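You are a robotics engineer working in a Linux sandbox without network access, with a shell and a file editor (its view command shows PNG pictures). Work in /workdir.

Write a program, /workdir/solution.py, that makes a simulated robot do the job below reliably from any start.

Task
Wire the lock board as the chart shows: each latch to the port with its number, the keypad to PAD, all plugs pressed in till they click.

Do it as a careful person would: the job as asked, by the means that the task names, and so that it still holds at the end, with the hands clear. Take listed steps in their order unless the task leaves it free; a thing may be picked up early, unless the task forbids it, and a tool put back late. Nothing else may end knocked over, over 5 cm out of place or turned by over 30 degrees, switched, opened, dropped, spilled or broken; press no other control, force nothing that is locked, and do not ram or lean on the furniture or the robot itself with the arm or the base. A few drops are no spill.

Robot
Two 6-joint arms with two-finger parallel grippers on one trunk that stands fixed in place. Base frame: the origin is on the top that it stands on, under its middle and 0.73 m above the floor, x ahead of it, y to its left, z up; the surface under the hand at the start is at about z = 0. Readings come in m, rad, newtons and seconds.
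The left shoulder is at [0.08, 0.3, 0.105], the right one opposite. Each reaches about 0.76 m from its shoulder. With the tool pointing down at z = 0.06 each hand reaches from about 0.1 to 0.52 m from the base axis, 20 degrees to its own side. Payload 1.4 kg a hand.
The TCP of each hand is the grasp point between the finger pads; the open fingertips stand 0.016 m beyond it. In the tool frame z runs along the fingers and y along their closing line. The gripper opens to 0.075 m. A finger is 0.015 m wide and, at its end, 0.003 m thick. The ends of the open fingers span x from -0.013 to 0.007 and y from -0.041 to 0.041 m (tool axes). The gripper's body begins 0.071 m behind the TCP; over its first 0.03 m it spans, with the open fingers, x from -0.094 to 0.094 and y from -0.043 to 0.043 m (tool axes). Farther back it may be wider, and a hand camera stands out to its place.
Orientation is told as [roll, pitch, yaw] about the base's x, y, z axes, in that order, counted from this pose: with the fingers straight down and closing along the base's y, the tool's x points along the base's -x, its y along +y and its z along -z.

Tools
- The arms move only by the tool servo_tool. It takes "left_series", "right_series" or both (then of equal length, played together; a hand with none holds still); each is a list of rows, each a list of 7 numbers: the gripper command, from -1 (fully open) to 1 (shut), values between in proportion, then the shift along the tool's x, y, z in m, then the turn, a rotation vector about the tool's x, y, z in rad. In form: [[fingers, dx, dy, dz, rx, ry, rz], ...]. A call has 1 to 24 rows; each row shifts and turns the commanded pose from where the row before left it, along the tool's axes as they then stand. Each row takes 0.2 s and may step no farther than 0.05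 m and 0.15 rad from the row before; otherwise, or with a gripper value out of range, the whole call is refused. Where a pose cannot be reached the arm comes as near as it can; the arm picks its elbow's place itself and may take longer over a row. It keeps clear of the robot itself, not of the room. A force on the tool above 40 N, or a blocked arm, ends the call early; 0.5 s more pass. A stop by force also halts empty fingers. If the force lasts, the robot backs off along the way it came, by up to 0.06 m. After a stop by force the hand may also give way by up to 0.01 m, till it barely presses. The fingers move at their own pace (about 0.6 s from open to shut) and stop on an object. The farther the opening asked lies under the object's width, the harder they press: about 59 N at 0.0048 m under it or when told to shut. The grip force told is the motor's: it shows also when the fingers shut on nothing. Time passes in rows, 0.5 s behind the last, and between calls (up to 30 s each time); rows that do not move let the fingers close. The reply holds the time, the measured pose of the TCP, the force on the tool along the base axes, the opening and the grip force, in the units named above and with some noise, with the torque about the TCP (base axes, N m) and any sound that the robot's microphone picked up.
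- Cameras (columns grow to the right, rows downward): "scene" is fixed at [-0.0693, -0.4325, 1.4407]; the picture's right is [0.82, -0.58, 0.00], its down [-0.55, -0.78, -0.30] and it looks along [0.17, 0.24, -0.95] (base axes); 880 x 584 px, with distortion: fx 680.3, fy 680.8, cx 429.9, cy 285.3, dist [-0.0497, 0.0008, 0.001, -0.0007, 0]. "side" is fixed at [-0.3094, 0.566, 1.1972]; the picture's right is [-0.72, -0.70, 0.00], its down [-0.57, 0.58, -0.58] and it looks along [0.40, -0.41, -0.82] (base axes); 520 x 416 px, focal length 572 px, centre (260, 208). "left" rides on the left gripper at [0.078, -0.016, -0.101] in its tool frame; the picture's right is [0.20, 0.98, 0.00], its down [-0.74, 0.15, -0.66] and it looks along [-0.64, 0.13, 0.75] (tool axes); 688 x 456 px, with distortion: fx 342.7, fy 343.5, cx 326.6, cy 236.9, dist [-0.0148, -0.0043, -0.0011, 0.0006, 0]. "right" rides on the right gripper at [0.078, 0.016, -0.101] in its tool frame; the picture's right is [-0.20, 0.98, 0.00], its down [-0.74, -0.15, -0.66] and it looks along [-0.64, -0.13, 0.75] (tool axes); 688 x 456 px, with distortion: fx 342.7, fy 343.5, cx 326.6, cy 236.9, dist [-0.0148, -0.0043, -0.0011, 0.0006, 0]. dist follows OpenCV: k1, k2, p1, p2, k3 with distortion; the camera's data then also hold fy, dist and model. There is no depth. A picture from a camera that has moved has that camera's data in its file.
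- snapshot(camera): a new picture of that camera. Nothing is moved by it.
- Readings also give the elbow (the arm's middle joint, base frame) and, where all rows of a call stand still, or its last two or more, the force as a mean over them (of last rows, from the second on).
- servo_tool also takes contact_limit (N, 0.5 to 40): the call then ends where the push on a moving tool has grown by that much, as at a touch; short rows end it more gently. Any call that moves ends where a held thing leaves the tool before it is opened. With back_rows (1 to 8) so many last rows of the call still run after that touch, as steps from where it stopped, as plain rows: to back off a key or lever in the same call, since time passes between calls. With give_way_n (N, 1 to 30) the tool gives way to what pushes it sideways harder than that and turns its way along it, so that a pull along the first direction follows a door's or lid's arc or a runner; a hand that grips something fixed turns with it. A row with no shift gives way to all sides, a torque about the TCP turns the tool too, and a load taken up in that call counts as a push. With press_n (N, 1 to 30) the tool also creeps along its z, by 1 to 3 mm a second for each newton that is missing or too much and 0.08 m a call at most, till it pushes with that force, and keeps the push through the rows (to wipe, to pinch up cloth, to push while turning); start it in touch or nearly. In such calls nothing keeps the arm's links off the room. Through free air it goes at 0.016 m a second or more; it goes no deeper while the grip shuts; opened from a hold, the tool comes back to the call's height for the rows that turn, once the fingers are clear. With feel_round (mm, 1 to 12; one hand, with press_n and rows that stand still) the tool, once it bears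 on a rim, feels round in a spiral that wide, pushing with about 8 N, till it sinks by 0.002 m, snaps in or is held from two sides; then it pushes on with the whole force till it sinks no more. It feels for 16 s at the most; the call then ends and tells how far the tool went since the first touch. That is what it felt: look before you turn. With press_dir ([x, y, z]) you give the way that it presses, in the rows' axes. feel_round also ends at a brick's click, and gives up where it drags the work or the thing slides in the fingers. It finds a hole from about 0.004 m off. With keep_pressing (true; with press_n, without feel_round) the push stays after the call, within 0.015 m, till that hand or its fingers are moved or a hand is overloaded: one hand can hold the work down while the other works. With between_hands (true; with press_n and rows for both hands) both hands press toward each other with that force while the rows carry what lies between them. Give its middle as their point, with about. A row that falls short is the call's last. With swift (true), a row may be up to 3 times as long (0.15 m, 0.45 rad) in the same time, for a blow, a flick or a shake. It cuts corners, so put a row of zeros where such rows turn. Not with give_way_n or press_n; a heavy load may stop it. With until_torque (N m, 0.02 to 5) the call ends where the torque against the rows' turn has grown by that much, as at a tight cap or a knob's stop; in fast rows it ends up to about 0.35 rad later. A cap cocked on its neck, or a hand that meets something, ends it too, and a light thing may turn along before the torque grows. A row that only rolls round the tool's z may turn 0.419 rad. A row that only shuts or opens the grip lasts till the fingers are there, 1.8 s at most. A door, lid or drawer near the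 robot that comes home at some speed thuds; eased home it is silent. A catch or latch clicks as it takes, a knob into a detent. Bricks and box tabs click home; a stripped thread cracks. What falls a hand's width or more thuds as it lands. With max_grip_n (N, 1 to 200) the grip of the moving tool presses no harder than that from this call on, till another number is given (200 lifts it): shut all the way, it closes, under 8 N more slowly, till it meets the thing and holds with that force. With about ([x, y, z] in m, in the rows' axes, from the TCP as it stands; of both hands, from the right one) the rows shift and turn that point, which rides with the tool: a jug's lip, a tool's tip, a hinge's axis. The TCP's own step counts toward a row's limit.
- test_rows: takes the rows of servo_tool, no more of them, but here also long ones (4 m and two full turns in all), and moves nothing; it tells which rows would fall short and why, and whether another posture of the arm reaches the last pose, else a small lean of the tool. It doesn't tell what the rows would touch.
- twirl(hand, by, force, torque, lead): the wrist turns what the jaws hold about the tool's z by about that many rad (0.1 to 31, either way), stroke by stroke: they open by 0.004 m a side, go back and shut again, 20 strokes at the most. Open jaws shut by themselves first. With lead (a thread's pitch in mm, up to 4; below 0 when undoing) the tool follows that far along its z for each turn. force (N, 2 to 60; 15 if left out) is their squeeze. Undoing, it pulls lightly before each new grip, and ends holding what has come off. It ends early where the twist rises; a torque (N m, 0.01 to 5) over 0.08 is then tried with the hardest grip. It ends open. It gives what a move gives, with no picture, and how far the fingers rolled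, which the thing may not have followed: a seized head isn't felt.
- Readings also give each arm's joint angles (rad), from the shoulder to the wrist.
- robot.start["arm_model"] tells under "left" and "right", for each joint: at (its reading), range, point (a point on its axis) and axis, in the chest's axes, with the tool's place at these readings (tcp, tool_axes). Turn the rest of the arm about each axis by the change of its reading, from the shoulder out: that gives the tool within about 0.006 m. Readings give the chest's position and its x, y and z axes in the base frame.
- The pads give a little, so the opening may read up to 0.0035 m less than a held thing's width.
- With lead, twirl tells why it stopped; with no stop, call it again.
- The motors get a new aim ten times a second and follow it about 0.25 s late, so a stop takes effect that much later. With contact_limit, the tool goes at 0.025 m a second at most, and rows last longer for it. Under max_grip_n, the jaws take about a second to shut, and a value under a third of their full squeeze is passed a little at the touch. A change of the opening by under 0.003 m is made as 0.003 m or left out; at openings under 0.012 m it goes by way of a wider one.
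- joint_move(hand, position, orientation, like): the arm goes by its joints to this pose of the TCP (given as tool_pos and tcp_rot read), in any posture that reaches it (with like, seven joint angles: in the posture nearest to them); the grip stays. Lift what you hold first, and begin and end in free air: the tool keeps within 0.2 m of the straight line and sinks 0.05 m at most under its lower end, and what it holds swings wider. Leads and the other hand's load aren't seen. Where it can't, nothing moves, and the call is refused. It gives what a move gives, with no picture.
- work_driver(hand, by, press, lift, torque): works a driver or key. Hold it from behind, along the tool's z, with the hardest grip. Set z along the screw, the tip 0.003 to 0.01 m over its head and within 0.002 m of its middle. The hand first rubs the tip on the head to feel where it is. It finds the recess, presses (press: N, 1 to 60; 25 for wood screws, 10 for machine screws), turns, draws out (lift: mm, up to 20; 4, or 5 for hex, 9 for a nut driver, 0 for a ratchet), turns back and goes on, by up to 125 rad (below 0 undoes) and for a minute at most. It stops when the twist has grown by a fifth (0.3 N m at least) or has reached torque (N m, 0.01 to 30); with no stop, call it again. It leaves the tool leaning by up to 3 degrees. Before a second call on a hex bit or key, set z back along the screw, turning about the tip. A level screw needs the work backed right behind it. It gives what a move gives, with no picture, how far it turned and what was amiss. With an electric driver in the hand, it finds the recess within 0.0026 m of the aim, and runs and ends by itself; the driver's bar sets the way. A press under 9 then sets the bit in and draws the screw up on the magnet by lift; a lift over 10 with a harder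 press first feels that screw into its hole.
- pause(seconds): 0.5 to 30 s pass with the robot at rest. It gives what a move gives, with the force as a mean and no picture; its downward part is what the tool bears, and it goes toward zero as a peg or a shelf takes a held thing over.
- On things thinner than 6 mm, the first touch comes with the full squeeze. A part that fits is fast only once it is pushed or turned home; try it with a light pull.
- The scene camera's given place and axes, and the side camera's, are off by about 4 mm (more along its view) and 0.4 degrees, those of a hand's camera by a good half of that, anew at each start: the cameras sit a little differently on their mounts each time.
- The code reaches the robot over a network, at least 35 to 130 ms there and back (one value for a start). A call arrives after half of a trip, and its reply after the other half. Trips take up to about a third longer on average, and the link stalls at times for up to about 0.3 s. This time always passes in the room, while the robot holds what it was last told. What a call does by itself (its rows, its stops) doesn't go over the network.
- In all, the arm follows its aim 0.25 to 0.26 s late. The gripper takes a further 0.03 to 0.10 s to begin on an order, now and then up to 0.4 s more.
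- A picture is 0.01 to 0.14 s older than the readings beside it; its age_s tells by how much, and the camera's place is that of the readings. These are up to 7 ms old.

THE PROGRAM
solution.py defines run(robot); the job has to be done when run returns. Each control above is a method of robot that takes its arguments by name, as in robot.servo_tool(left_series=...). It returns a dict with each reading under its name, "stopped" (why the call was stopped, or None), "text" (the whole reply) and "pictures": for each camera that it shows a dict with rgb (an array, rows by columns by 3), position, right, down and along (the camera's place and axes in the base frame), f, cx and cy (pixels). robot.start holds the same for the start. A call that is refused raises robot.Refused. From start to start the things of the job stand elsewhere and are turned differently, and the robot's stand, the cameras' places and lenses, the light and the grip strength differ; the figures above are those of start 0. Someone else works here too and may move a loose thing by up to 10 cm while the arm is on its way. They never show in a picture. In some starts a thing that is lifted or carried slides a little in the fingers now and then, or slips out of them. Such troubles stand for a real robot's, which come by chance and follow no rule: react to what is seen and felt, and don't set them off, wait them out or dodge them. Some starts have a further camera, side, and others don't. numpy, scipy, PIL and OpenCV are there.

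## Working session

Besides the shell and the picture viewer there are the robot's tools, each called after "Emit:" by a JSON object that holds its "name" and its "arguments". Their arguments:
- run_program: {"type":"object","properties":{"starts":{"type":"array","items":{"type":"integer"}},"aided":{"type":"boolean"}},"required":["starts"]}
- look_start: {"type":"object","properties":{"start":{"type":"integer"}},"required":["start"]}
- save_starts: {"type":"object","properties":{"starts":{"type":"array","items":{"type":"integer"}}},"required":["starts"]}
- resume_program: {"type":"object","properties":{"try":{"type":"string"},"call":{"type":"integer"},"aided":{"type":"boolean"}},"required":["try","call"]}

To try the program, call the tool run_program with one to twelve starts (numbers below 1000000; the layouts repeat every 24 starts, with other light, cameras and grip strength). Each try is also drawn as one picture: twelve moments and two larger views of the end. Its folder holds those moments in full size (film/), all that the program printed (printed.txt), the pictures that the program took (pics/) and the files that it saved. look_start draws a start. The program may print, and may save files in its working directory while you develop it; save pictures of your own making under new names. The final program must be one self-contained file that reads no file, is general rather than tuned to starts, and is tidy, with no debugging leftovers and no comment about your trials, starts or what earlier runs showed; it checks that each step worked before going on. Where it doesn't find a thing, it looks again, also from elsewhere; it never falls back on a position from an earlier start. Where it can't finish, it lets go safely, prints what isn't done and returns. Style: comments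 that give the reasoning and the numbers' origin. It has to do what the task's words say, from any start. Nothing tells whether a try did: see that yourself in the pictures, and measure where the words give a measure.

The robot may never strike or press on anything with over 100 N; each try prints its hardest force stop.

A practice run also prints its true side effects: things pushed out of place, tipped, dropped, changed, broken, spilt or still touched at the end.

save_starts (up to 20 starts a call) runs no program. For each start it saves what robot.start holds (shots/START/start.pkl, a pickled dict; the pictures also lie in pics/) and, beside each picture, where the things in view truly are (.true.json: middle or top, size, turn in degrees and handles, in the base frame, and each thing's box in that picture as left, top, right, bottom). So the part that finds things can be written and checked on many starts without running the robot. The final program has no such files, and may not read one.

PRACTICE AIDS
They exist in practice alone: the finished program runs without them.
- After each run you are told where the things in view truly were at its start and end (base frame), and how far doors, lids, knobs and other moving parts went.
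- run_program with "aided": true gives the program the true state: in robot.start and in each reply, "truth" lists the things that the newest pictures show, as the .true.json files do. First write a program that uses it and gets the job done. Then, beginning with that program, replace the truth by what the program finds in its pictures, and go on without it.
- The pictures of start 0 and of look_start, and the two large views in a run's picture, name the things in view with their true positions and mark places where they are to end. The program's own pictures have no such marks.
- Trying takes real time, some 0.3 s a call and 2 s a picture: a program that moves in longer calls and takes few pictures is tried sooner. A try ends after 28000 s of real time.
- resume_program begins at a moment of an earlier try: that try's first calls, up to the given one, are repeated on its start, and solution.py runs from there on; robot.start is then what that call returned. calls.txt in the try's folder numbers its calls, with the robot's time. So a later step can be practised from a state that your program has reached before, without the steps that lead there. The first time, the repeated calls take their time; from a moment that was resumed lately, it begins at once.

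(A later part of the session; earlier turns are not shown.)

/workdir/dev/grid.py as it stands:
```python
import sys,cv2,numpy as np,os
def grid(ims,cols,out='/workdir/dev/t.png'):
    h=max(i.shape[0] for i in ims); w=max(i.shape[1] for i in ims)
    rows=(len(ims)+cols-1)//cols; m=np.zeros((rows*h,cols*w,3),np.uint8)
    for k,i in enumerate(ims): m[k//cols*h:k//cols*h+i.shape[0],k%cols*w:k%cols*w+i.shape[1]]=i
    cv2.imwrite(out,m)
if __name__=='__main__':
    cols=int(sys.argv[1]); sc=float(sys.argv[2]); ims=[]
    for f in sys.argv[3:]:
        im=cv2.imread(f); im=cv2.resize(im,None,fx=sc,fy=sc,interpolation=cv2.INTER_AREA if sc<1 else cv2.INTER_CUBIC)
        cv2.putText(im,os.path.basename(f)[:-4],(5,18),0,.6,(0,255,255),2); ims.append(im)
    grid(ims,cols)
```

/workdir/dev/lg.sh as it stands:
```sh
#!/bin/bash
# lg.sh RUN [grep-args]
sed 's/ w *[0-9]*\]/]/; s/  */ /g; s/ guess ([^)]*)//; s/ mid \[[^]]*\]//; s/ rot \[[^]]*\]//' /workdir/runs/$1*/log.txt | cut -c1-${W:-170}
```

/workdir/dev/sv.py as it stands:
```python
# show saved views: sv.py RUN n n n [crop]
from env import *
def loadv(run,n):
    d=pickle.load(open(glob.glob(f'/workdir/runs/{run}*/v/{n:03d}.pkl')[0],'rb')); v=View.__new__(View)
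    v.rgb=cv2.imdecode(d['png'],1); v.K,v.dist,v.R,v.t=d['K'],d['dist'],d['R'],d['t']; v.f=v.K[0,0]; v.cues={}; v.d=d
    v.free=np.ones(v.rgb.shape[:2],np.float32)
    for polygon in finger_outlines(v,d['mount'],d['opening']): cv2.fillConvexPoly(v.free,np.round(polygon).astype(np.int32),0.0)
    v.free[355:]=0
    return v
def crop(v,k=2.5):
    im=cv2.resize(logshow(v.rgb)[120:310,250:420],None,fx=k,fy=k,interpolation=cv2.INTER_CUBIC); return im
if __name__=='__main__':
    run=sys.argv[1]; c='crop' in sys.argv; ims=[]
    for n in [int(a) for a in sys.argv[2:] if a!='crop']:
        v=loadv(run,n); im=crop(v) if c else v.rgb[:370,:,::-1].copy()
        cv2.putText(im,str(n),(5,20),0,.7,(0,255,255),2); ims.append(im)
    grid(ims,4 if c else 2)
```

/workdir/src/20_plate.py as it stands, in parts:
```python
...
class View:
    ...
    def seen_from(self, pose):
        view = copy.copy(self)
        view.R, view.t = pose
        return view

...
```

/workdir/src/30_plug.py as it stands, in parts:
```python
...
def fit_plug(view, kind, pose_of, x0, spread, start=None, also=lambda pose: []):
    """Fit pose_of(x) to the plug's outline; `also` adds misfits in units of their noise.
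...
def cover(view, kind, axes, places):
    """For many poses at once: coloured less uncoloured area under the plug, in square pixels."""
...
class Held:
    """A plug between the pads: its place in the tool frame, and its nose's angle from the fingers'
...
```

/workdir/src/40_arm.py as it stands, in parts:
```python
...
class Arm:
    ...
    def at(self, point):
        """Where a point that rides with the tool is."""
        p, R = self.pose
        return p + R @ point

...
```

View /workdir/dev/t.png

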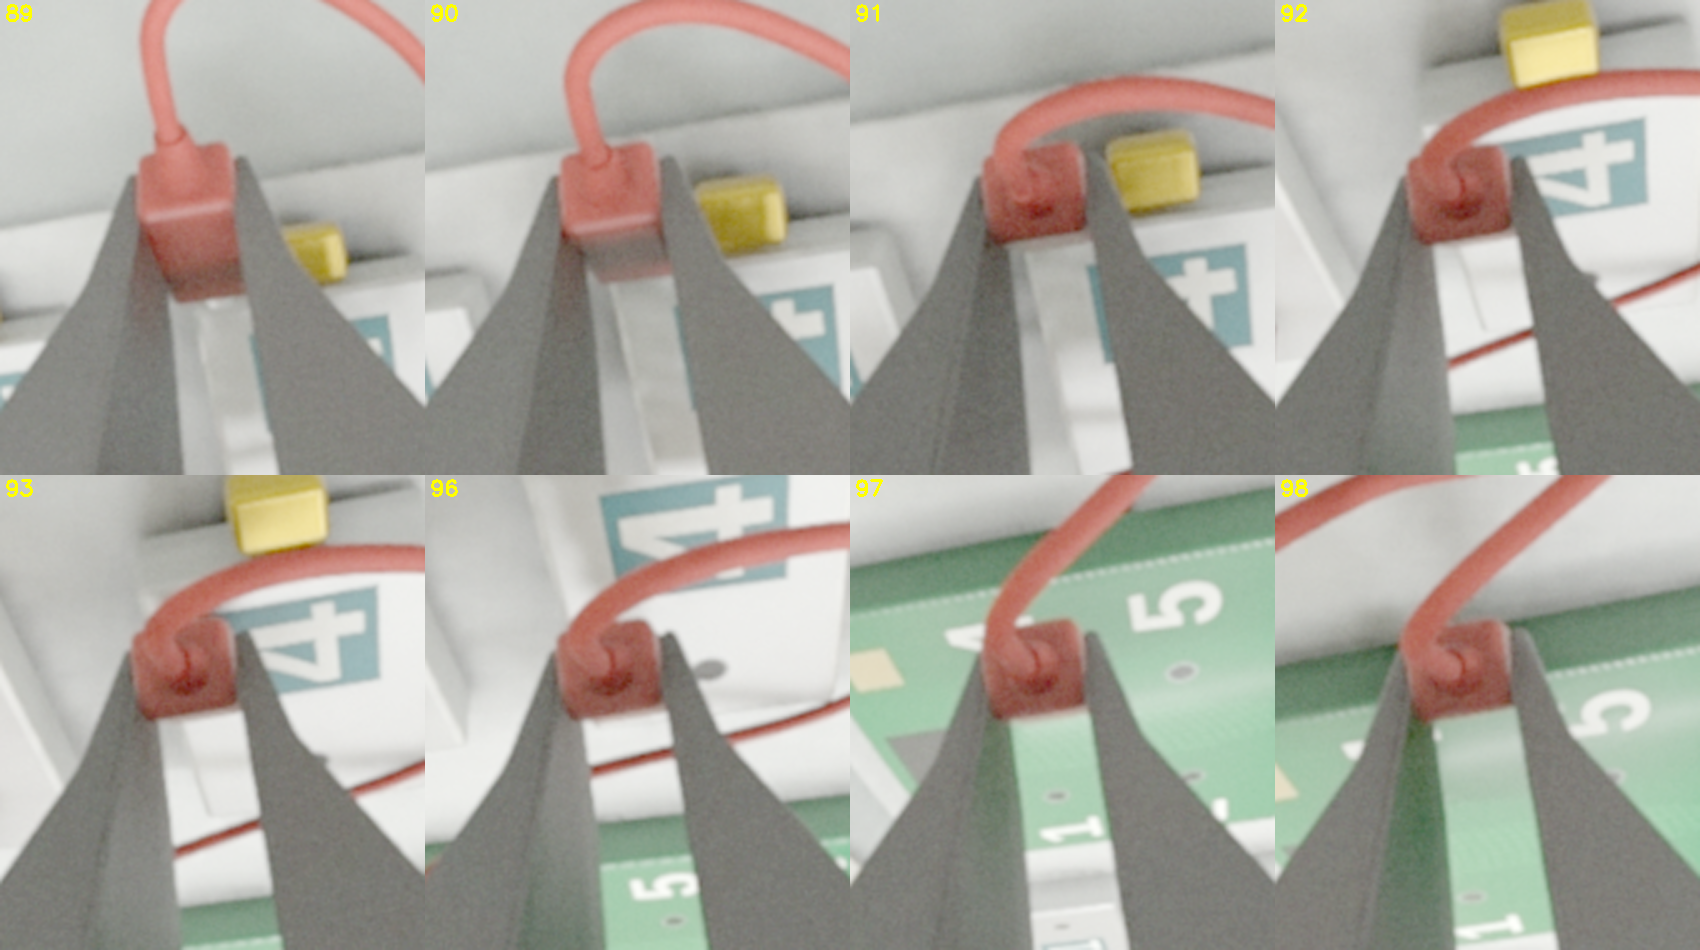

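```bash
cd /workdir/dev; sed -n 1,150p ../src/30_plug.py; cat ../src/35_fingers.py
```

```text
# ---------------------------------------------------------------------------
# Plugs in pictures
# ---------------------------------------------------------------------------
# A pose is a pair (axes, place). A plug's own axes: z toward its nose, y across its wider side,
# origin in the middle of its body.

CORNERS = np.array([[a, b, c] for a in (-1, 1) for b in (-1, 1) for c in (-1, 1)], float)


def ring(radius, z):
    a = np.arange(12) * np.pi / 6
    return np.c_[radius * np.cos(a), radius * np.sin(a), np.full(12, z)]


class PlugShape:
    """Body, strain relief, the cord's first bit and the nose as convex parts; sizes in mm."""

    def __init__(self, half, rounding, sleeve, nose):
        self.half, rounding, sleeve, nose = (np.array(v) / 1000 for v in (half, rounding, sleeve, nose))
        end = self.half[2]
        self.tip = end + nose[2]
        bulges = [b / norm(b) for b in (CORNERS[1:] + 1)]
        self.body = np.vstack([CORNERS * (self.half - rounding * (1 - b)) for b in bulges])
        self.sleeve = np.vstack([ring(sleeve[0], -end), ring(sleeve[1], -end - sleeve[3])])
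        self.cord = np.vstack([ring(sleeve[2], -end - sleeve[3]), ring(sleeve[2], -end - sleeve[3] - 0.005)])
        self.nose = CORNERS * [nose[0], nose[1], nose[2] / 2] + [0, 0, end + nose[2] / 2]


SHAPE = {"red": PlugShape((7.0, 7.5, 13.0), 1.7, (4.3, 2.5, 1.75, 9.4), (2.4, 2.4, 9)),
         "blue": PlugShape((7.0, 7.5, 13.0), 1.7, (4.3, 2.5, 1.75, 9.4), (4, 6, 12))}
# Blur and glare let a plug's colour end this many pixels inside its outline, give or take.
SHRINK = 0.35, 0.2


def lying(x, y, yaw, z):
    """Pose of a plug that lies flat with its nose toward the heading `yaw`."""
    nose = heading(yaw)
    return np.array([UP, np.cross(nose, UP), nose]).T, np.array([x, y, z])


def placed(points, pose):
    return points @ pose[0].T + pose[1]


def outline_of(view, points, pose):
    return hull(view.project(placed(points, pose)))


def outline_points(view, shape, pose):
    """The plug's own points that draw its coloured outline, one a pixel, and their normals."""
    parts = shape.body, shape.sleeve, shape.cord
    pixels = [view.project(placed(part, pose)) for part in parts]
    order = [cv2.convexHull(p.astype(np.float32), returnPoints=False)[:, 0] for p in pixels]
    nose = outline_of(view, shape.nose, pose)
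    points, normals = [], []
    for k, part in enumerate(parts):
        corners = pixels[k][order[k]]
        edge = np.roll(corners, -1, 0) - corners
        length = np.linalg.norm(edge, axis=1) + 1e-9
        s = np.arange(0, min(length.sum(), 400))
        i = np.searchsorted(np.cumsum(length), s)
        share = ((s - np.cumsum(length)[i]) / length[i] + 1)[:, None]
        at, normal = corners[i] + share * edge[i], np.c_[edge[i, 1], -edge[i, 0]] / length[i, None]
        keep = np.min([outside(pixels[j][order[j]], at + 1.5 * normal) for j in range(3) if j != k], 0) > 0.4
        keep &= np.min([outside(pixels[j][order[j]], at) for j in range(3) if j != k], 0) > 0.4
        # Near the nose its face may or may not show, and the cord goes on beyond its first bit.
        point = part[order[k]][i] * (1 - share) + part[np.roll(order[k], -1)][i] * share
        keep &= point[:, 2] > shape.cord[:, 2].min() + 1e-4
        if pose[0][:, 2] @ (view.t - pose[1]) > shape.half[2]:
            keep &= outside(nose, at) > 1.5
        points.append(point[keep])
        normals.append(normal[keep])
    return np.vstack(points), np.vstack(normals)


def colour_edges(view, kind, pixels, normals, reach):
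    """How far along the normals the colour ends, within `reach`, and where it clearly does."""
    steps = np.arange(-reach - 2.5, reach + 2.6, 0.5)
    at = (pixels[:, None] + normals[:, None] * steps[:, None]).astype(np.float32)
    rgb = cv2.remap(view.balanced(), at, None, cv2.INTER_LINEAR, borderMode=cv2.BORDER_REPLICATE)
    smooth = (rgb[:, :-2] + rgb[:, 1:-1] + rgb[:, 2:]) / 3
    inner, outer = smooth[:, :-8], smooth[:, 8:]
    share = colour_share(inner, kind)
    ends = (colour_share(outer, kind) < 0.2) & ((share > 0.3) | (share > 0.08) & (outer.sum(2) > 2 * inner.sum(2)))
    level = np.log(rgb + 8)
    steep = np.linalg.norm(level[:, 3:-7] - level[:, 7:-3], axis=2) * ends
    n, i = np.arange(len(pixels)), steep.argmax(1)
    inner, outer = inner[n, i], outer[n, i]
    # The area under the blurred step tells where a sharp one would stand; blur mixes light,
    # which is the grey level to the power 2.2.
    contrast = inner ** 2.2 - outer ** 2.2
    across = rgb[n[:, None], i[:, None] + np.arange(1, 10)] ** 2.2 - outer[:, None] ** 2.2
    area = np.clip((across * contrast[:, None]).sum(2) / ((contrast ** 2).sum(1)[:, None] + 1), -0.2, 1.2).sum(1)
    offset = steps[i + 1] - 0.25 + 0.5 * area
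    return offset, (steep[n, i] > 0.12) & (np.linalg.norm(inner - outer, axis=1) > 10) & (np.abs(offset) < reach + 0.5)


def plug_edges(view, kind, pose, reach):
    """Outline points, the pixels where they are seen and their normals; and how many were sought."""
    points, normals = outline_points(view, SHAPE[kind], pose)
    pixels = view.project(placed(points, pose))
    free = view.free_at(pixels) & view.free_at(pixels - 2 * normals)
    if not free.any():
        return points[:0], pixels[:0], normals[:0], 0
    points, pixels, normals = points[free], pixels[free], normals[free]
    offset, found = colour_edges(view, kind, pixels, normals, reach)
    return points[found], (pixels + normals * offset[:, None])[found], normals[found], len(points)


def fit_plug(view, kind, pose_of, x0, spread, start=None, also=lambda pose: []):
    """Fit pose_of(x) to the plug's outline; `also` adds misfits in units of their noise.

    Also gives the share of the outline that agrees.
    """
    x = np.r_[x0 if start is None else start, SHRINK[0]]
    for reach in (4, 2.5, 1.5):
        points, pixels, normals, sought = plug_edges(view, kind, pose_of(x[:-1]), reach)
        if len(points) < 12:
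            return x[:-1], 0.0

        def off_edges(x):
            return ((view.project(placed(points, pose_of(x[:-1]))) - pixels) * normals).sum(1) - x[-1]

        # Neighbouring points err alike, so it takes nine of them to make one measurement.
        scale = 0.3 * reach
        x = robust_fit(lambda x: np.r_[off_edges(x), np.repeat(also(pose_of(x[:-1])), 9) * scale],
                       np.r_[x0, SHRINK[0]], np.r_[spread, SHRINK[1]] / 3, scale, x, 3)
    return x[:-1], np.exp(-0.5 * (off_edges(x) / 0.7) ** 2).sum() / sought


def cover(view, kind, axes, places):
    """For many poses at once: coloured less uncoloured area under the plug, in square pixels."""
    half, mask = SHAPE[kind].half, view.colour(kind)
    to_camera = np.einsum("nij,ni->nj", axes, view.t - places)
    far = np.linalg.norm(to_camera, axis=1, keepdims=True)
    to_camera /= far
    grid = np.array([[1, a, b] for a in (-0.75, -0.25, 0.25, 0.75) for b in (-0.75, -0.25, 0.25, 0.75)])
    points, areas = [], []
    for k in range(3):                          # the three faces that are turned to the camera
        points.append(np.roll(grid, k, 1) * half * np.where(np.arange(3) == k, np.sign(to_camera), 1)[:, None])
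        areas.append(np.abs(to_camera[:, k:k + 1]) * np.full(16, half.prod() / half[k] / 4))
    # Strain relief and cord count double, the nose against the colour: they tell the ends apart.
    z = np.array([-16, -19, -22, -26, -30, 17, 20]) / 1000
    area = 2 * np.array([22, 19, 16, 13, 13, -8, -8]) * 1e-6
    end_on = np.abs(to_camera[:, 2:])
    side_on = np.sqrt(1 - end_on ** 2)
    points.append(np.broadcast_to(z[:, None] * UP, (len(axes), len(z), 3)))
    areas.append(area * side_on * ((np.abs(z) - half[2]) * side_on > half[0] * end_on))
    world = np.concatenate(points, 1) @ axes.transpose(0, 2, 1) + places[:, None]
    return (view.sample(mask, world) * np.hstack(areas)).sum(1) * (view.f / far[:, 0]) ** 2
# ---------------------------------------------------------------------------
# The fingers in the hand's own picture
# ---------------------------------------------------------------------------

# A finger's cross-sections (z, x from, x to, y from, y to; y from its pad), fitted to its outline.
FINGER = np.array([[14.2, -5.5, 6.4, 0.0, 2.9],
                   [-12.9, -29.4, 6.7, 0.8, 7.5],
                   [-61.8, -62.4, 7.0, 4.3, 27.8]]) / 1000


def finger_parts(opening):
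    return [np.array([[x, s * (opening / 2 + y), z]
                      for z, *xs, y0, y1 in FINGER[k:k + 2] for x in xs for y in (y0, y1)])
            for s in (1, -1) for k in (0, 1)]


def camera_mount(hand):
    """The hand camera's nominal axes and place in the tool frame, from the robot's data."""
    s = SIDE[hand]
    along = np.array([-0.6428, 0.1332 * s, 0.7544])
    right = np.array([0.2029 * s, 0.9792, 0.0])
    along /= norm(along)
    right -= along * (right @ along)
    right /= norm(right)
    return np.array([right, np.cross(along, right), along]).T, np.array([0.0782, -0.0162 * s, -0.1013])


def finger_outlines(view, mount, opening):
    return [hull(view.project(part, mount)) for part in finger_parts(opening)]


def measure_mount(view, mount, opening):
    """The camera's true place on the hand, from the dark fingers' outline; None if unclear."""
    grey = cv2.GaussianBlur(view.rgb.astype(np.float32).max(2), (0, 0), 0.6)
    R, place = mount
    for reach in (14, 5, 2):
        outlines = finger_outlines(view, (R, place), opening)
        points, normals = (np.vstack(a) for a in zip(*(along_outline(o, 2.0, 1.0) for o in outlines)))
        # The model is good for the fingers' front halves, which lie above the picture's lower third.
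        keep = (np.min([outside(o, points + normals) for o in outlines], 0) > 0.5) & (points[:, 1] < 290)
        steps = np.arange(-reach - 3, reach + 3.1, 0.5)
        edges = []
        for point, normal, v in zip(points[keep], normals[keep], profiles(grey, points[keep], normals[keep], steps)):
            rise = np.where(v[:-4] < 85, np.log(v[4:] + 5) - np.log(v[:-4] + 5), 0)
            i = rise[3:-4].argmax() + 5
            if v[i + 5] > 1.6 * v[i - 5] + 10:
                dark = 1 - np.clip((v[i - 4:i + 5] - v[i - 5]) / (v[i + 5] - v[i - 5]), 0, 1)
                edges.append(point + normal * (steps[i - 4] - 0.25 + 0.5 * dark.sum()))
        if len(edges) < 100:
            return None

        def misfit(place):
            return np.min([outside(o, np.array(edges)) for o in finger_outlines(view, (R, place), opening)], 0)

        place = robust_fit(misfit, mount[1], [0.003] * 3, 0.25 * reach, place)
    return place if np.median(np.abs(misfit(place))) < 0.6 else None
```

```bash
cd /workdir/dev; cat env.py; cat > h1.py <<'EOF'
from sv import *
import time
for n in (90,91,92,93,96,97,98):
    v=loadv('026_start20',n); view=v.seen_from(v.d['mount'])
    guess=Held('red',True,[0.001,0,0.014],np.radians(-40)); out=[]
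    def pose_of(x): return guess.at(x[:3], x[3]).pose
    for a in range(-65,-4,10):
        x0=np.r_[guess.place,np.radians(a)]; steps=np.linspace(-1,1,11)
        grid_=x0+np.array([[p*.005,0,b*.005,0] for p in steps for b in steps])
        sc=cover(view,'red',Rotation.from_euler('y',grid_[:,3]).as_matrix(),grid_[:,:3])
        x,q=fit_plug(view,'red',pose_of,x0,[.004,.0006,.004,.35],grid_[sc.argmax()])
        out.append(f"{a}:{sc.max():.0f} ({x[0]*1e3:.0f},{x[2]*1e3:.0f}) a{np.degrees(x[3]):.0f} q{q:.2f}")
    print(n,' | '.join(out))
EOF
python3 h1.py
```

```text
import glob,json,pickle,time,sys
for _f in sorted(glob.glob('/workdir/src/[0-8]*.py')): exec(compile(open(_f).read(),_f,'exec'))
np.set_printoptions(precision=4,suppress=True,linewidth=200)
from grid import grid
def load(s): return pickle.load(open(f'/workdir/shots/{s}/start.pkl','rb'))
def loadview(f):
    c=json.load(open(f[:-4]+'.json')); c['rgb']=cv2.imread(f)[:,:,::-1].copy(); return View(c)
def drawplug(view,kind,pose,im,k=1,o=(0,0)):
    s=SHAPE[kind]
    for P,col in((s.body,(0,255,0)),(s.sleeve,(255,255,0)),(s.nose,(0,255,255))):
        cv2.polylines(im,[(((outline_of(view,P,pose)-o+.5)*k-.5)*8).astype(np.int32)],True,col,1,cv2.LINE_AA,3)
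def loadkept(f):
    d=pickle.load(open(f,'rb')); v=View.__new__(View)
    v.rgb,v.K,v.dist,v.R,v.t=d['rgb'],d['K'],d['dist'],d['R'],d['t']; v.free=d['free'].astype(np.float32); v.f=v.K[0,0]; v.cues={}; v.extra=d['extra']
    return v
def logshow(rgb):
    g=np.log(rgb[...,::-1].astype(np.float32)+4)-np.log(4); return np.clip(g/np.log(55)*255,0,255).astype(np.uint8)
D=np.degrees; Rd=np.radians
def scatter(x,y,title='',lim=None,size=(420,300),cols=None):
    im=np.full((size[1],size[0],3),255,np.uint8)
    x0,x1,y0,y1=lim or (min(x),max(x),min(y),max(y))
    P=lambda a,b:(int((a-x0)/(x1-x0)*size[0]),int((y1-b)/(y1-y0)*size[1]))
    st=lambda r:10**np.floor(np.log10(r/2.01))/2*(1 if r/10**np.floor(np.log10(r/2.01))<8 else 2)
    for a in np.arange(np.ceil(x0/st(x1-x0)),x1/st(x1-x0))*st(x1-x0): cv2.line(im,P(a,y0),P(a,y1),(150,)*3 if abs(a)<1e-9 else (225,)*3); cv2.putText(im,f'{a:g}',(P(a,0)[0]+1,size[1]-3),0,.35,(0,0,0))
    for b in np.arange(np.ceil(y0/st(y1-y0)),y1/st(y1-y0))*st(y1-y0): cv2.line(im,P(x0,b),P(x1,b),(150,)*3 if abs(b)<1e-9 else (225,)*3); cv2.putText(im,f'{b:g}',(2,P(0,b)[1]-2),0,.35,(0,0,0))
    for i,(a,b) in enumerate(zip(x,y)): cv2.circle(im,P(a,b),2,cols[i] if cols else (200,0,0),-1)
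    cv2.putText(im,title,(40,15),0,.5,(0,0,200)); cv2.rectangle(im,(0,0),(size[0]-1,size[1]-1),(0,0,0)); return im
90 -65:1347 (-3,13) a-63 q0.57 | -55:1303 (-2,12) a-61 q0.69 | -45:1376 (-1,16) a-39 q0.62 | -35:1406 (-1,16) a-39 q0.57 | -25:1480 (1,15) a-30 q0.46 | -15:1448 (-0,11) a-11 q0.45 | -5:1251 (1,11) a-6 q0.22
91 -65:1258 (3,17) a-59 q0.35 | -55:1580 (3,18) a-59 q0.36 | -45:1662 (1,14) a-37 q0.67 | -35:1453 (1,14) a-37 q0.67 | -25:1583 (3,17) a-19 q0.48 | -15:1768 (3,17) a-17 q0.46 | -5:1667 (5,17) a-7 q0.29
92 -65:1099 (3,16) a-56 q0.36 | -55:1359 (2,16) a-55 q0.38 | -45:1536 (2,16) a-50 q0.39 | -35:1378 (0,14) a-38 q0.62 | -25:1488 (2,16) a-23 q0.52 | -15:1570 (3,16) a-15 q0.35 | -5:1293 (4,17) a-10 q0.33
93 -65:1161 (3,17) a-58 q0.35 | -55:1426 (3,16) a-56 q0.36 | -45:1606 (2,16) a-52 q0.41 | -35:1380 (1,13) a-37 q0.53 | -25:1622 (2,16) a-22 q0.47 | -15:1652 (3,16) a-15 q0.32 | -5:1433 (4,16) a-10 q0.29
96 -65:1138 (3,16) a-58 q0.34 | -55:1425 (3,16) a-57 q0.36 | -45:1532 (2,16) a-51 q0.39 | -35:1326 (0,14) a-38 q0.66 | -25:1431 (2,16) a-22 q0.51 | -15:1519 (3,16) a-17 q0.35 | -5:1379 (4,14) a-6 q0.13
97 -65:1147 (2,16) a-51 q0.36 | -55:1185 (2,16) a-51 q0.36 | -45:1231 (2,16) a-48 q0.38 | -35:1297 (0,15) a-37 q0.78 | -25:1211 (4,16) a-13 q0.40 | -15:1291 (4,16) a-13 q0.40 | -5:1304 (4,16) a-10 q0.41
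98 -65:1425 (5,15) a-66 q0.30 | -55:1519 (4,15) a-60 q0.35 | -45:1461 (3,13) a-46 q0.42 | -35:1444 (1,14) a-35 q0.62 | -25:1417 (5,13) a-17 q0.51 | -15:1499 (5,14) a-17 q0.51 | -5:1498 (6,15) a-10 q0.39
```

```bash
cd /workdir; W=170 dev/lg.sh 026_start20 | grep -v "^\[[ 0-9.]*\] *\(bear\|cp\|land\|held\)" | awk '/CONNECT blue PAD/{f=1} /CONNECT red latch 2/{f=0} f' | cut -c1-150 | head -60
```

```text
[ 37 52.9] === CONNECT blue PAD keypad
[ 39 55.8] v13 right [-187.8 -175.4 151. ] f-150 t-14 r0 marks 30 d[-2. 1. -0.5] 
[ 39 55.8] plugs (0.1s) b[ -30.1 -230.6 11. ] hd-110 tl86 y0.9 q0.85
[ 41 61.6] v14 right [-187. -158. 155.4] f0 t30 r-0 marks 15 d[-1.4 -1.8 0.7] 
[ 41 61.6] plugs (0.0s) 
[ 41 61.6] trace b[ -30.1 -230.6 11. ] hd-110 tl86 y0.9 q0.85 steps 50 misfit 0.66 last [ -26.2 -207.1 16.6] zmax 76
[ 41 61.6] best of 1: 12.1 b[ -30.1 -230.6 11. ] hd-110 tl86 y0.9 q0.85 right [ -26.3 -228.7 21.1] f-109 t1 r17
[ 43 68.3] v15 right [ -10. -230. 74.5] f-109 t1 r16 marks 10 d[1.3 1.7 0.7] 
[ 43 68.3] track b[ -31.6 -231.2 12.3] hd-94 tl84 y0.9 q0.81 
[ 43 68.3] grasp 10.6 [ -27.8 -228.6 22.2] f-107 t3 r16 (x3.0 y0.0 z10.5 a85 n) 0.032
[ 45 70.2] v16 right [ -22.4 -229.5 36.9] f-108 t3 r16 marks 10 d[ 0.4 -0.8 -1. ] 
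[ 45 70.2] plugs (0.2s) b[ -31.6 -232.1 13.3] hd-95 tl76 y0.8 q0.80
[ 45 70.2] track b[ -31.6 -232.1 13.3] hd-95 tl76 y0.8 q0.80 
[ 45 70.2] grasp 9.1 [ -28.2 -229.3 23.2] f-106 t5 r14 (x2.9 y0.0 z10.5 a75 n) 0.032
[ 50 74.7] v17 right [ -14.2 -226.8 77.8] f-105 t4 r14 marks 11 d[-0.2 2.4 0.5] 
[ 50 74.7] TURN (x3.5 y-0.0 z12.9 a62) -> 25 at [ -32. -132. 18.] way [ 0. -1. 0.] tilts [-20. -20.]
[ 52 76.9] v18 right [ -31.5 -110.3 71.3] f-90 t-19 r-0 marks 15 d[-0.2 -1.7 -0.3] 
[ 58 83.4] v19 right [ -32.7 -117. 46.3] f-89 t-22 r0 marks 9 d[0.5 2.1 0.2] 
[ 60 85.3] v20 right [ -31.9 -128. 47.3] f-91 t-20 r0 marks 13 d[0.2 0.7 0.1] 
[ 62 87.0] v21 right [ -32.7 -134.9 46.9] f-90 t-20 r0 marks 13 d[-0.7 0.2 -0.2] 
[ 64 89.7] INSERT PAD (x-2.5 y-0.1 z16.8 a22) facing 270
[ 66 91.1] v22 right [-65.9 -12.3 87. ] f-90 t-21 r-0 marks 18 d[ 1.1 -2.7 -0.4] 
[ 68 94.3] v23 right [-68.3 -7.9 57.2] f-90 t-22 r0 marks 15 d[ 1. -0.2 0.3] TIP [-68.2 0.9 17.6]
[ 68 94.3] GAUGED (x-2.0 y0.0 z16.1 a22) tip [-68.3 0.3 18. ]
[ 70 97.5] v24 right [-81.7 -7.6 53.8] f-90 t-22 r0 marks 17 d[ 0.2 -0.2 -0.2] TIP [-81.8 0.3 14.6]
[ 71 99.2] !! servo_tool heard snap stopped None
```

```bash
cd /workdir; grep -h -o -i ".\{0,80\}pop.\{0,60\}" runs/*/printed.txt runs/*/log.txt | head; grep -h "!!" runs/*/log.txt | sed 's/.*!!//' | sort | uniq -c; sed -n 1,120p src/20_plate.py
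```

```text
pull           t=93.7 tip [0.3 0.9 3.2] F [ 0.6 -0.3 -2.2] [] ['heard: pop']
     13  servo_tool heard snap stopped None
# ---------------------------------------------------------------------------
# Pictures
# ---------------------------------------------------------------------------

class View:
    """A picture with its lens and the camera's pose (columns of R: right, down, along)."""

    def __init__(self, picture):
        self.rgb = np.ascontiguousarray(picture["rgb"])
        self.f = picture["f"]
        self.K = np.array([[self.f, 0, picture["cx"]], [0, picture.get("fy", self.f), picture["cy"]], [0, 0, 1.0]])
        self.dist = np.array(picture.get("dist", np.zeros(5)), float)
        u, _, vt = np.linalg.svd(np.array([picture[k] for k in ("right", "down", "along")]).T)
        self.R, self.t = u @ vt, np.array(picture["position"], float)
        self.free = np.ones(self.rgb.shape[:2], np.float32)     # 0 where the hand hides the room
        self.cues = {}

    def seen_from(self, pose):
        view = copy.copy(self)
        view.R, view.t = pose
        return view

    def project(self, points, pose=None):
        R, t = pose or (self.R, self.t)
        Q = (np.asarray(points, float) - t) @ R
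        z = np.maximum(Q[..., 2], 1e-3)
        x, y = np.clip(Q[..., 0] / z, -1.6, 1.6), np.clip(Q[..., 1] / z, -1.6, 1.6)
        k1, k2, p1, p2, k3 = self.dist
        r = x * x + y * y
        g = 1 + r * (k1 + r * (k2 + r * k3))
        uv = np.stack([self.K[0, 0] * (x * g + 2 * p1 * x * y + p2 * (r + 2 * x * x)) + self.K[0, 2],
                       self.K[1, 1] * (y * g + p1 * (r + 2 * y * y) + 2 * p2 * x * y) + self.K[1, 2]], -1)
        uv[Q[..., 2] < 1e-3] = -1e3
        return uv

    def rays(self, pixels):
        flat = cv2.undistortPoints(np.array(pixels, float).reshape(-1, 1, 2), self.K, self.dist).reshape(-1, 2)
        return np.c_[flat, np.ones(len(flat))] @ self.R.T

    def sample(self, image, points):
        return cv2.remap(image, self.project(points).astype(np.float32), None, cv2.INTER_LINEAR)

    def free_at(self, pixels):
        return map_coordinates(self.free, [pixels[:, 1], pixels[:, 0]], order=0) > 0.5

    def shows(self, points):
        return self.free_at(self.project(np.reshape(points, (-1, 3))))

    def balanced(self):
        """The picture without its colour cast: bench and plate, which fill most of it, are grey."""
        if "grey" not in self.cues:
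            image = cv2.GaussianBlur(self.rgb.astype(np.float32), (0, 0), 0.6)
            some = image[::6, ::6].reshape(-1, 3)
            level = some.mean(1)
            grey = some[(level > 60) & (np.ptp(some, axis=1) < 0.25 * level)]
            if len(grey) > 50:
                image /= np.median(grey / grey.mean(1, keepdims=True), 0)
            self.cues["grey"] = image
        return self.cues["grey"]

    def colour(self, kind):
        """+1 on red or blue, -1 off it, 0 where the hand hides the room."""
        if kind not in self.cues:
            share = colour_share(cv2.GaussianBlur(self.balanced(), (0, 0), 0.6), kind)
            self.cues[kind] = np.clip((share - 0.25) / 0.1, -1, 1)
        return np.where(self.free > 0, self.cues[kind], np.maximum(self.cues[kind], 0))


def colour_share(rgb, kind):
    """How red or blue a colour is, whatever the light; the last terms cancel yellow and teal."""
    r, g, b = np.moveaxis(rgb, -1, 0)
    if kind == "red":
        return (r - g - np.maximum(g - b - 4, 0)) / (r + 7)
    return 1.6 * (b - g - 0.5 * np.maximum(2 * g - r - b, 0)) / (b + 7)


def hull(pixels):
    return cv2.convexHull(pixels.astype(np.float32), clockwise=False)[:, 0].astype(float)


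def outside(polygon, pixels):
    """Distance of pixels outside a convex polygon; negative within."""
    edge = np.roll(polygon, -1, 0) - polygon
    normal = np.c_[edge[:, 1], -edge[:, 0]] / (np.linalg.norm(edge, axis=1)[:, None] + 1e-9)
    return (pixels @ normal.T - (polygon * normal).sum(1)).max(1)


def along_outline(polygon, spacing, corner):
    """Points along a convex polygon, `corner` pixels clear of its corners, with outward normals."""
    rows = [np.zeros((0, 4))]
    for a, b in zip(polygon, np.roll(polygon, -1, 0)):
        length = norm(b - a)
        d = (b - a) / max(length, 1e-9)
        rows += [np.r_[a + s * d, d[1], -d[0]][None] for s in np.arange(corner, min(length, 400) - corner, spacing)]
    rows = np.vstack(rows)
    return rows[:, :2], rows[:, 2:]


def profiles(image, points, normals, steps, order=1):
    at = points[:, None] + normals[:, None] * steps[:, None]
    return map_coordinates(image, [at[..., 1], at[..., 0]], order=order)


def masked_match(image, mask, template, noise):
    """Normalised correlation over the unmasked pixels; 0 where most of the pattern is hidden."""
    def corr(a, b):
        return cv2.matchTemplate(a, b, cv2.TM_CCORR)

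    T, I, ones = template - template.mean(), (image - image.mean()) * mask, np.ones_like(template)
    n, sum_i, sum_t = corr(mask, ones) + 1e-3, corr(I, ones), corr(mask, T)
    var_i = np.maximum(corr(I * I, ones) - sum_i ** 2 / n, 0)
    var_t = np.maximum(corr(mask, T * T) - sum_t ** 2 / n, 0)
    score = (corr(I, T) - sum_i * sum_t / n) / np.sqrt((var_i + n * noise ** 2) * var_t + 1e-3)
    return np.where(var_t > 0.55 * (T * T).sum(), score, 0)


def peak(score):
    """Row and column of the maximum to a fraction of a pixel, and its height (0 on the rim)."""
    i, j = np.unravel_index(score.argmax(), score.shape)
    if not (0 < i < score.shape[0] - 1 and 0 < j < score.shape[1] - 1):
```

```bash
cd /workdir; sed -n 120,289p src/20_plate.py; cat src/33_cord.py
```

```text
    if not (0 < i < score.shape[0] - 1 and 0 < j < score.shape[1] - 1):
        return i, j, 0.0

    def vertex(a, b, c):
        return 0.5 * (a - c) / min(a - 2 * b + c, -1e-9)

    return i + vertex(*score[i - 1:i + 2, j]), j + vertex(*score[i, j - 1:j + 2]), score[i, j]


# ---------------------------------------------------------------------------
# The lock board
# ---------------------------------------------------------------------------
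# Sizes in mm, measured on the part by photogrammetry. The origin lies midway between ports 2
# and 5, x toward the chart, y to the left. Board, latches and keypad end in one plane, TOP.

TOP = 0.018
PORT = {n: (42 - 42 * ((n - 1) % 3), 28 if n <= 3 else -28) for n in range(1, 7)}
LATCH = {n: (62 - 80 * ((n - 1) // 2), 150 if n % 2 else -150) for n in range(1, 7)}
PAD, KEYPAD = (-82, 0), (-165, -97)
# Boxes as centre x, y and half sizes.
PLATE_BOX = (-48, 0, 155, 225)
BOARD_BOX = (-9, 0, 95, 70)
KEYPAD_BOX = (-164.5, -135, 26.5, 55)
LATCH_BOX = {n: (x, 167 * np.sign(y), 26, 35) for n, (x, y) in LATCH.items()}
# The print's letters as strokes (right, down) in hundredths of their height.
STROKES = {
    "1": [[-23, -27, 5, -41, 3, 41], [-23, 44, 28, 44]],
    "2": [[-24, -28, -14, -40, 3, -42, 18, -37, 24, -21, 17, -6, -16, 24, -28, 41, 26, 41]],
    "3": [[-24, -30, -12, -40, 3, -42, 19, -35, 23, -21, 9, -1, -3, -1, 10, -1, 25, 18, 20, 35, 1, 42,
           -16, 39, -26, 28]],
    "4": [[17, 45, 15, -44, -33, 22, 31, 25]],
    "5": [[22, -42, -21, -41, -23, -2, 3, -9, 20, -3, 27, 18, 19, 36, 3, 42, -13, 40, -25, 30]],
    "6": [[21, -33, 10, -41, -6, -41, -19, -31, -26, -5, -21, 27, -11, 39, 4, 42, 19, 35, 26, 18, 20, 0,
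           7, -7, -17, -2, -22, 12]],
    "7": [[-23, -40, 24, -39, -1, 8, -9, 37]],
    "8": [[-5, -2, -14, -5, -22, -23, -16, -36, 0, -40, 15, -36, 23, -25, 12, -3, -15, 0, -25, 21, -18, 36,
           0, 41, 18, 36, 25, 20, 18, 6, 9, -3]],
    "9": [[-20, 32, -10, 38, 4, 39, 18, 30, 24, 9, 20, -26, 12, -37, -2, -40, -18, -35, -24, -17, -19, 0,
           -7, 7, 15, 3, 23, -12]],
    "0": [[-5, -39, -18, -31, -24, -1, -18, 33, 1, 41, 18, 32, 24, 2, 19, -30, 6, -39, -5, -39]],
    "P": [[-30, 40, -31, -41, 11, -40, 25, -33, 30, -19, 25, -1, 9, 6, -30, 7]],
    "A": [[-36, 41, 1, -46, 36, 42], [-24, 18, 24, 17]],
    "D": [[-32, 39, -33, -40, 6, -39, 27, -26, 33, 1, 25, 28, 6, 39, -35, 39]],
}
MAP_X, MAP_Y, MAP_STEP = 130.0, 250.0, 0.4      # the drawing's upper left corner and pixel size


def draw_plate():
    """The plate seen from above, and its landmarks as boxes that each hold a distinct pattern."""
    fine = MAP_STEP / 3
    image = np.full((round(360 / fine), round(500 / fine), 3), 125, np.uint8)
    marks = []

    def pixel(x, y):
        return round((MAP_Y - y) / fine) + 1, round((MAP_X - x) / fine) + 1

    def box(x, y, a, b, colour):
        cv2.rectangle(image, pixel(x + a, y + b), pixel(x - a, y - b), colour, -1)

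    def disc(x, y, radius, colour):
        cv2.circle(image, pixel(x, y), round(radius / fine), colour, -1)

    def letter(name, x, y, height):
        for s in STROKES[name]:
            line = [pixel(x - v * height / 100, y - u * height / 100) for u, v in zip(s[::2], s[1::2])]
            cv2.polylines(image, [np.array(line)], False, (225,) * 3, round(0.186 * height / fine))

    black = (38,) * 3
    box(*PLATE_BOX, (195,) * 3)
    box(*BOARD_BOX, (40, 115, 58))
    box(*KEYPAD_BOX, (45,) * 3)
    box(71.7, 0, 9.5, 19.6, black)                          # the chip
    for s in (1, -1):
        box(73, 49 * s, 6, 6.9, (200, 175, 115))            # gold pads
        marks += [(73, 49 * s, 10, 11), (71.7, 12 * s, 12.5, 12)]
    for n in range(1, 7):
        raised = {1: 0.5, 4: 0.75}.get(n, 0.0)              # these two stand a little high
        x, y = PORT[n]
        disc(x, y, 3.9, (140,) * 3)
        disc(x, y, 3.1, black)
        letter(str(n), x + raised, 54 * np.sign(y) + 0.27, 20)
        marks += [(x, y, 7, 7), (x, 54 * np.sign(y), 13, 11)]
        x, y = LATCH[n]
        box(*LATCH_BOX[n], (175,) * 3)
        disc(x, y, 3.1, black)
        box(x, 184 * np.sign(y), 14.7, 11.7, (40, 95, 108))
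        letter(str(n), x + raised, 184 * np.sign(y) + 0.2, 24.6)
        marks += [(x, y, 7, 7), (x, 184 * np.sign(y), 17.5, 14.5)]
    for x, y in (PAD, KEYPAD):
        box(x, y, 7.2, 5.3, (150,) * 3)
        box(x, y, 6.4, 4.5, black)
        marks.append((x, y, 10.5, 8.5))
    for name, y in zip("PAD", (-25.2, -34.6, -46.6)):
        letter(name, -82, y, 11.5)
    marks.append((-82, -36, 9, 19))
    for n, name in enumerate("1234567890"):
        x, y = -153.2 - 21.8 * (n // 5), -120.8 - 14.48 * (n % 5)
        box(x, y - 0.3, 8.4, 6.1, (75,) * 3)
        letter(name, x, y, 9.4 if n < 6 else 10)
        marks.append((x, y, 9.5, 7))
    return cv2.resize(image, None, fx=1 / 3, fy=1 / 3, interpolation=cv2.INTER_AREA), marks


PLATE_MAP, MARKS = draw_plate()
MARK_MAP = cv2.GaussianBlur(PLATE_MAP[..., 1].astype(np.float32), (0, 0), 1.0)


class Plate:
    """Where the plate stands in the base frame."""

    def __init__(self, x, y, yaw):
        self.origin, self.yaw, self.R = np.array([x, y, TOP]), yaw, rot_z(yaw)

    def point(self, x, y, z=0.0):
        return self.origin + np.stack(np.broadcast_arrays(x, y, z), -1) @ self.R.T / 1000

    def local(self, points):
        return (points - self.origin) @ self.R * 1000

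    def marks_in(self, view, reach):
        """The landmarks found within `reach` mm of where they are expected: points and pixels."""
        grey = view.rgb[..., 1].astype(np.float32)
        leads = np.maximum(view.colour("red"), view.colour("blue")) > 0.2
        free = view.free * (1 - cv2.dilate(leads.astype(np.float32), np.ones((5, 5))))
        points, pixels = [], []
        for x, y, a, b in MARKS:
            if not view.shows(self.point(x, y))[0]:
                continue
            i, j, a, b, n = (round(v / MAP_STEP) for v in (MAP_X - x, MAP_Y - y, a, b, reach))
            rows, cols = np.mgrid[i - a - n:i + a + n + 1, j - b - n:j + b + n + 1]
            grid = self.point(MAP_X - rows * MAP_STEP, MAP_Y - cols * MAP_STEP)
            mask = (view.sample(free, grid) > 0.99).astype(np.float32)
            di, dj, score = peak(masked_match(view.sample(grey, grid), mask,
                                              MARK_MAP[i - a:i + a + 1, j - b:j + b + 1], 4.0))
            if score > 0.7:
                points.append(self.point(x, y))
                pixels.append(view.project(self.point(x - (di - n) * MAP_STEP, y - (dj - n) * MAP_STEP)))
        return np.reshape(points, (-1, 3)), np.reshape(pixels, (-1, 2))


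def plate_pattern(rgb):
    """Greenness and lightness against the surroundings; both bear shade and exposure."""
    level = np.log(rgb.astype(np.float32) + 12)
    pattern = np.dstack([1.5 * np.maximum(level[..., 1] - level[..., 0] - 0.1, 0), level.mean(2)])
    return pattern - cv2.GaussianBlur(pattern, (0, 0), 6)


def search_plate(views, centre, reach, turns):
    """The best match of the whole plate within `reach` (x, y) of `centre`, and its score."""
    step = 2.0
    small = cv2.resize(PLATE_MAP, None, fx=MAP_STEP / step, fy=MAP_STEP / step, interpolation=cv2.INTER_AREA)
    template = plate_pattern(small)
    n, m = (round(r * 1000 / step) for r in reach)
    rows, cols = np.mgrid[-n:small.shape[0] + n, -m:small.shape[1] + m]
    edge = (step - MAP_STEP) / 2
    best = None, -1.0
    for yaw in turns:
        guess = Plate(centre[0], centre[1], yaw)
        grid = guess.point(MAP_X - edge - rows * step, MAP_Y - edge - cols * step)
        score = 0
        for view in views:
            seen = cv2.erode((view.sample(view.free, grid) > 0.99).astype(np.float32), np.ones((5, 5)))
            pattern = plate_pattern(view.sample(cv2.GaussianBlur(view.balanced(), (0, 0), 0.8), grid))
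            score = score + cv2.matchTemplate(pattern * seen[..., None], template, cv2.TM_CCORR_NORMED)
        i, j, top = peak(score / len(views))
        if top > best[1]:
            best = Plate(*guess.point((n - i) * step, (m - j) * step)[:2], yaw), top
    return best


# ---------------------------------------------------------------------------
# Cords in pictures
# ---------------------------------------------------------------------------

CORD_STEP = 0.006
CORD_STEPS = range(46, 54)          # a cord measures 0.3 m from sleeve to sleeve


def cord_end(plug):
    return plug.place + SHAPE[plug.kind].sleeve[:, 2].min() * plug.nose


def cord_misfit(view, kind, plate):
    """What speaks against a cord at given points: 0 on its colour, 3 well off it, 0.6 if they are hidden."""
    # Over the green board a thin cord is washed out, but still a ridge of its hue.
    level = np.log(view.balanced() + 7)
    hue = level[..., 0 if kind == "red" else 2] - level[..., 1]
    ridge = (hue > 0.08) & (cv2.morphologyEx(hue, cv2.MORPH_TOPHAT, np.ones((9, 9))) > 0.35)
    off = cv2.distanceTransform(np.uint8(~ridge & (view.colour(kind) < -0.5)), cv2.DIST_L2, 5)
    high = np.minimum(cv2.GaussianBlur(off, (0, 0), 0.8) ** 2 / 4, 3) - 0.6
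    high *= cv2.erode(view.free, np.ones((5, 5)))
    low = high.copy()
    for x, y, a, b in (BOARD_BOX, KEYPAD_BOX, *LATCH_BOX.values()):
        top = view.project(plate.point(x + a * CORNERS[:, 0], y + b * CORNERS[:, 1]))
        cv2.fillConvexPoly(low, np.round(hull(top)).astype(np.int32), 0.0)
    return lambda points: 0.6 + np.where(points[..., 2] < TOP, view.sample(low, points), view.sample(high, points))


def trace_cord(views, plate, plug, ends):
    """Follow the cord from `plug` through space by a beam search over its bends.

    Gives the likeliest of the plugs `ends` (or None), the cord's points and its misfit a step.
    """
    bends = np.vstack([np.zeros((1, 2))] + [ring(size, 0)[::skip, :2] for size, skip in ((0.13, 2), (0.3, 1), (0.5, 2))])
    paths, ways, costs = cord_end(plug)[None, None], -plug.nose[None], np.zeros(1)
    misfits, best = [cord_misfit(view, plug.kind, plate) for view in views], (np.inf, None, None)
    for step in range(1, CORD_STEPS.stop):
        across = np.cross(ways, np.eye(3)[np.abs(ways).argmin(1)])
        across /= np.linalg.norm(across, axis=1, keepdims=True)
        ways = ways[:, None] + bends @ np.stack([across, np.cross(ways, across)], 1)
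        ways /= np.linalg.norm(ways, axis=2, keepdims=True)
        points = paths[:, -1:] + CORD_STEP * ways
        costs = costs[:, None] + (bends ** 2).sum(1) / 0.1 + (np.minimum(points[..., 2] + 0.002, 0) / 0.003) ** 2
        costs += sum(misfit(points) for misfit in misfits) * 2 / len(views)
        # Of paths that end alike only the best is kept, so that the beam stays broad.
        order = np.argsort(costs, axis=None)[:12000]
        cells = np.round(np.dstack([points / 0.003, ways / 0.4]).reshape(-1, 6)[order]) @ 997.0 ** np.arange(-1, 5)
        i, j = np.unravel_index(order[np.sort(np.unique(cells, return_index=True)[1])[:1500]], costs.shape)
        paths, ways, costs = np.hstack([paths[i], points[i, j, None]]), ways[i, j], costs[i, j]
        for end in ends if step in CORD_STEPS else ():
            total = (costs + ((paths[:, -1] - cord_end(end)) ** 2).sum(1) / 0.004 ** 2 + 10 * (1 - ways @ end.nose)) / step
            best = min(best, (total.min(), end, paths[total.argmin()]), key=first)
    if best[0] > costs[0] / step + 0.8:
        best = costs[0] / step, None, paths[0, :np.mean(CORD_STEPS, dtype=int)]
    return best[1], best[2], best[0]
```

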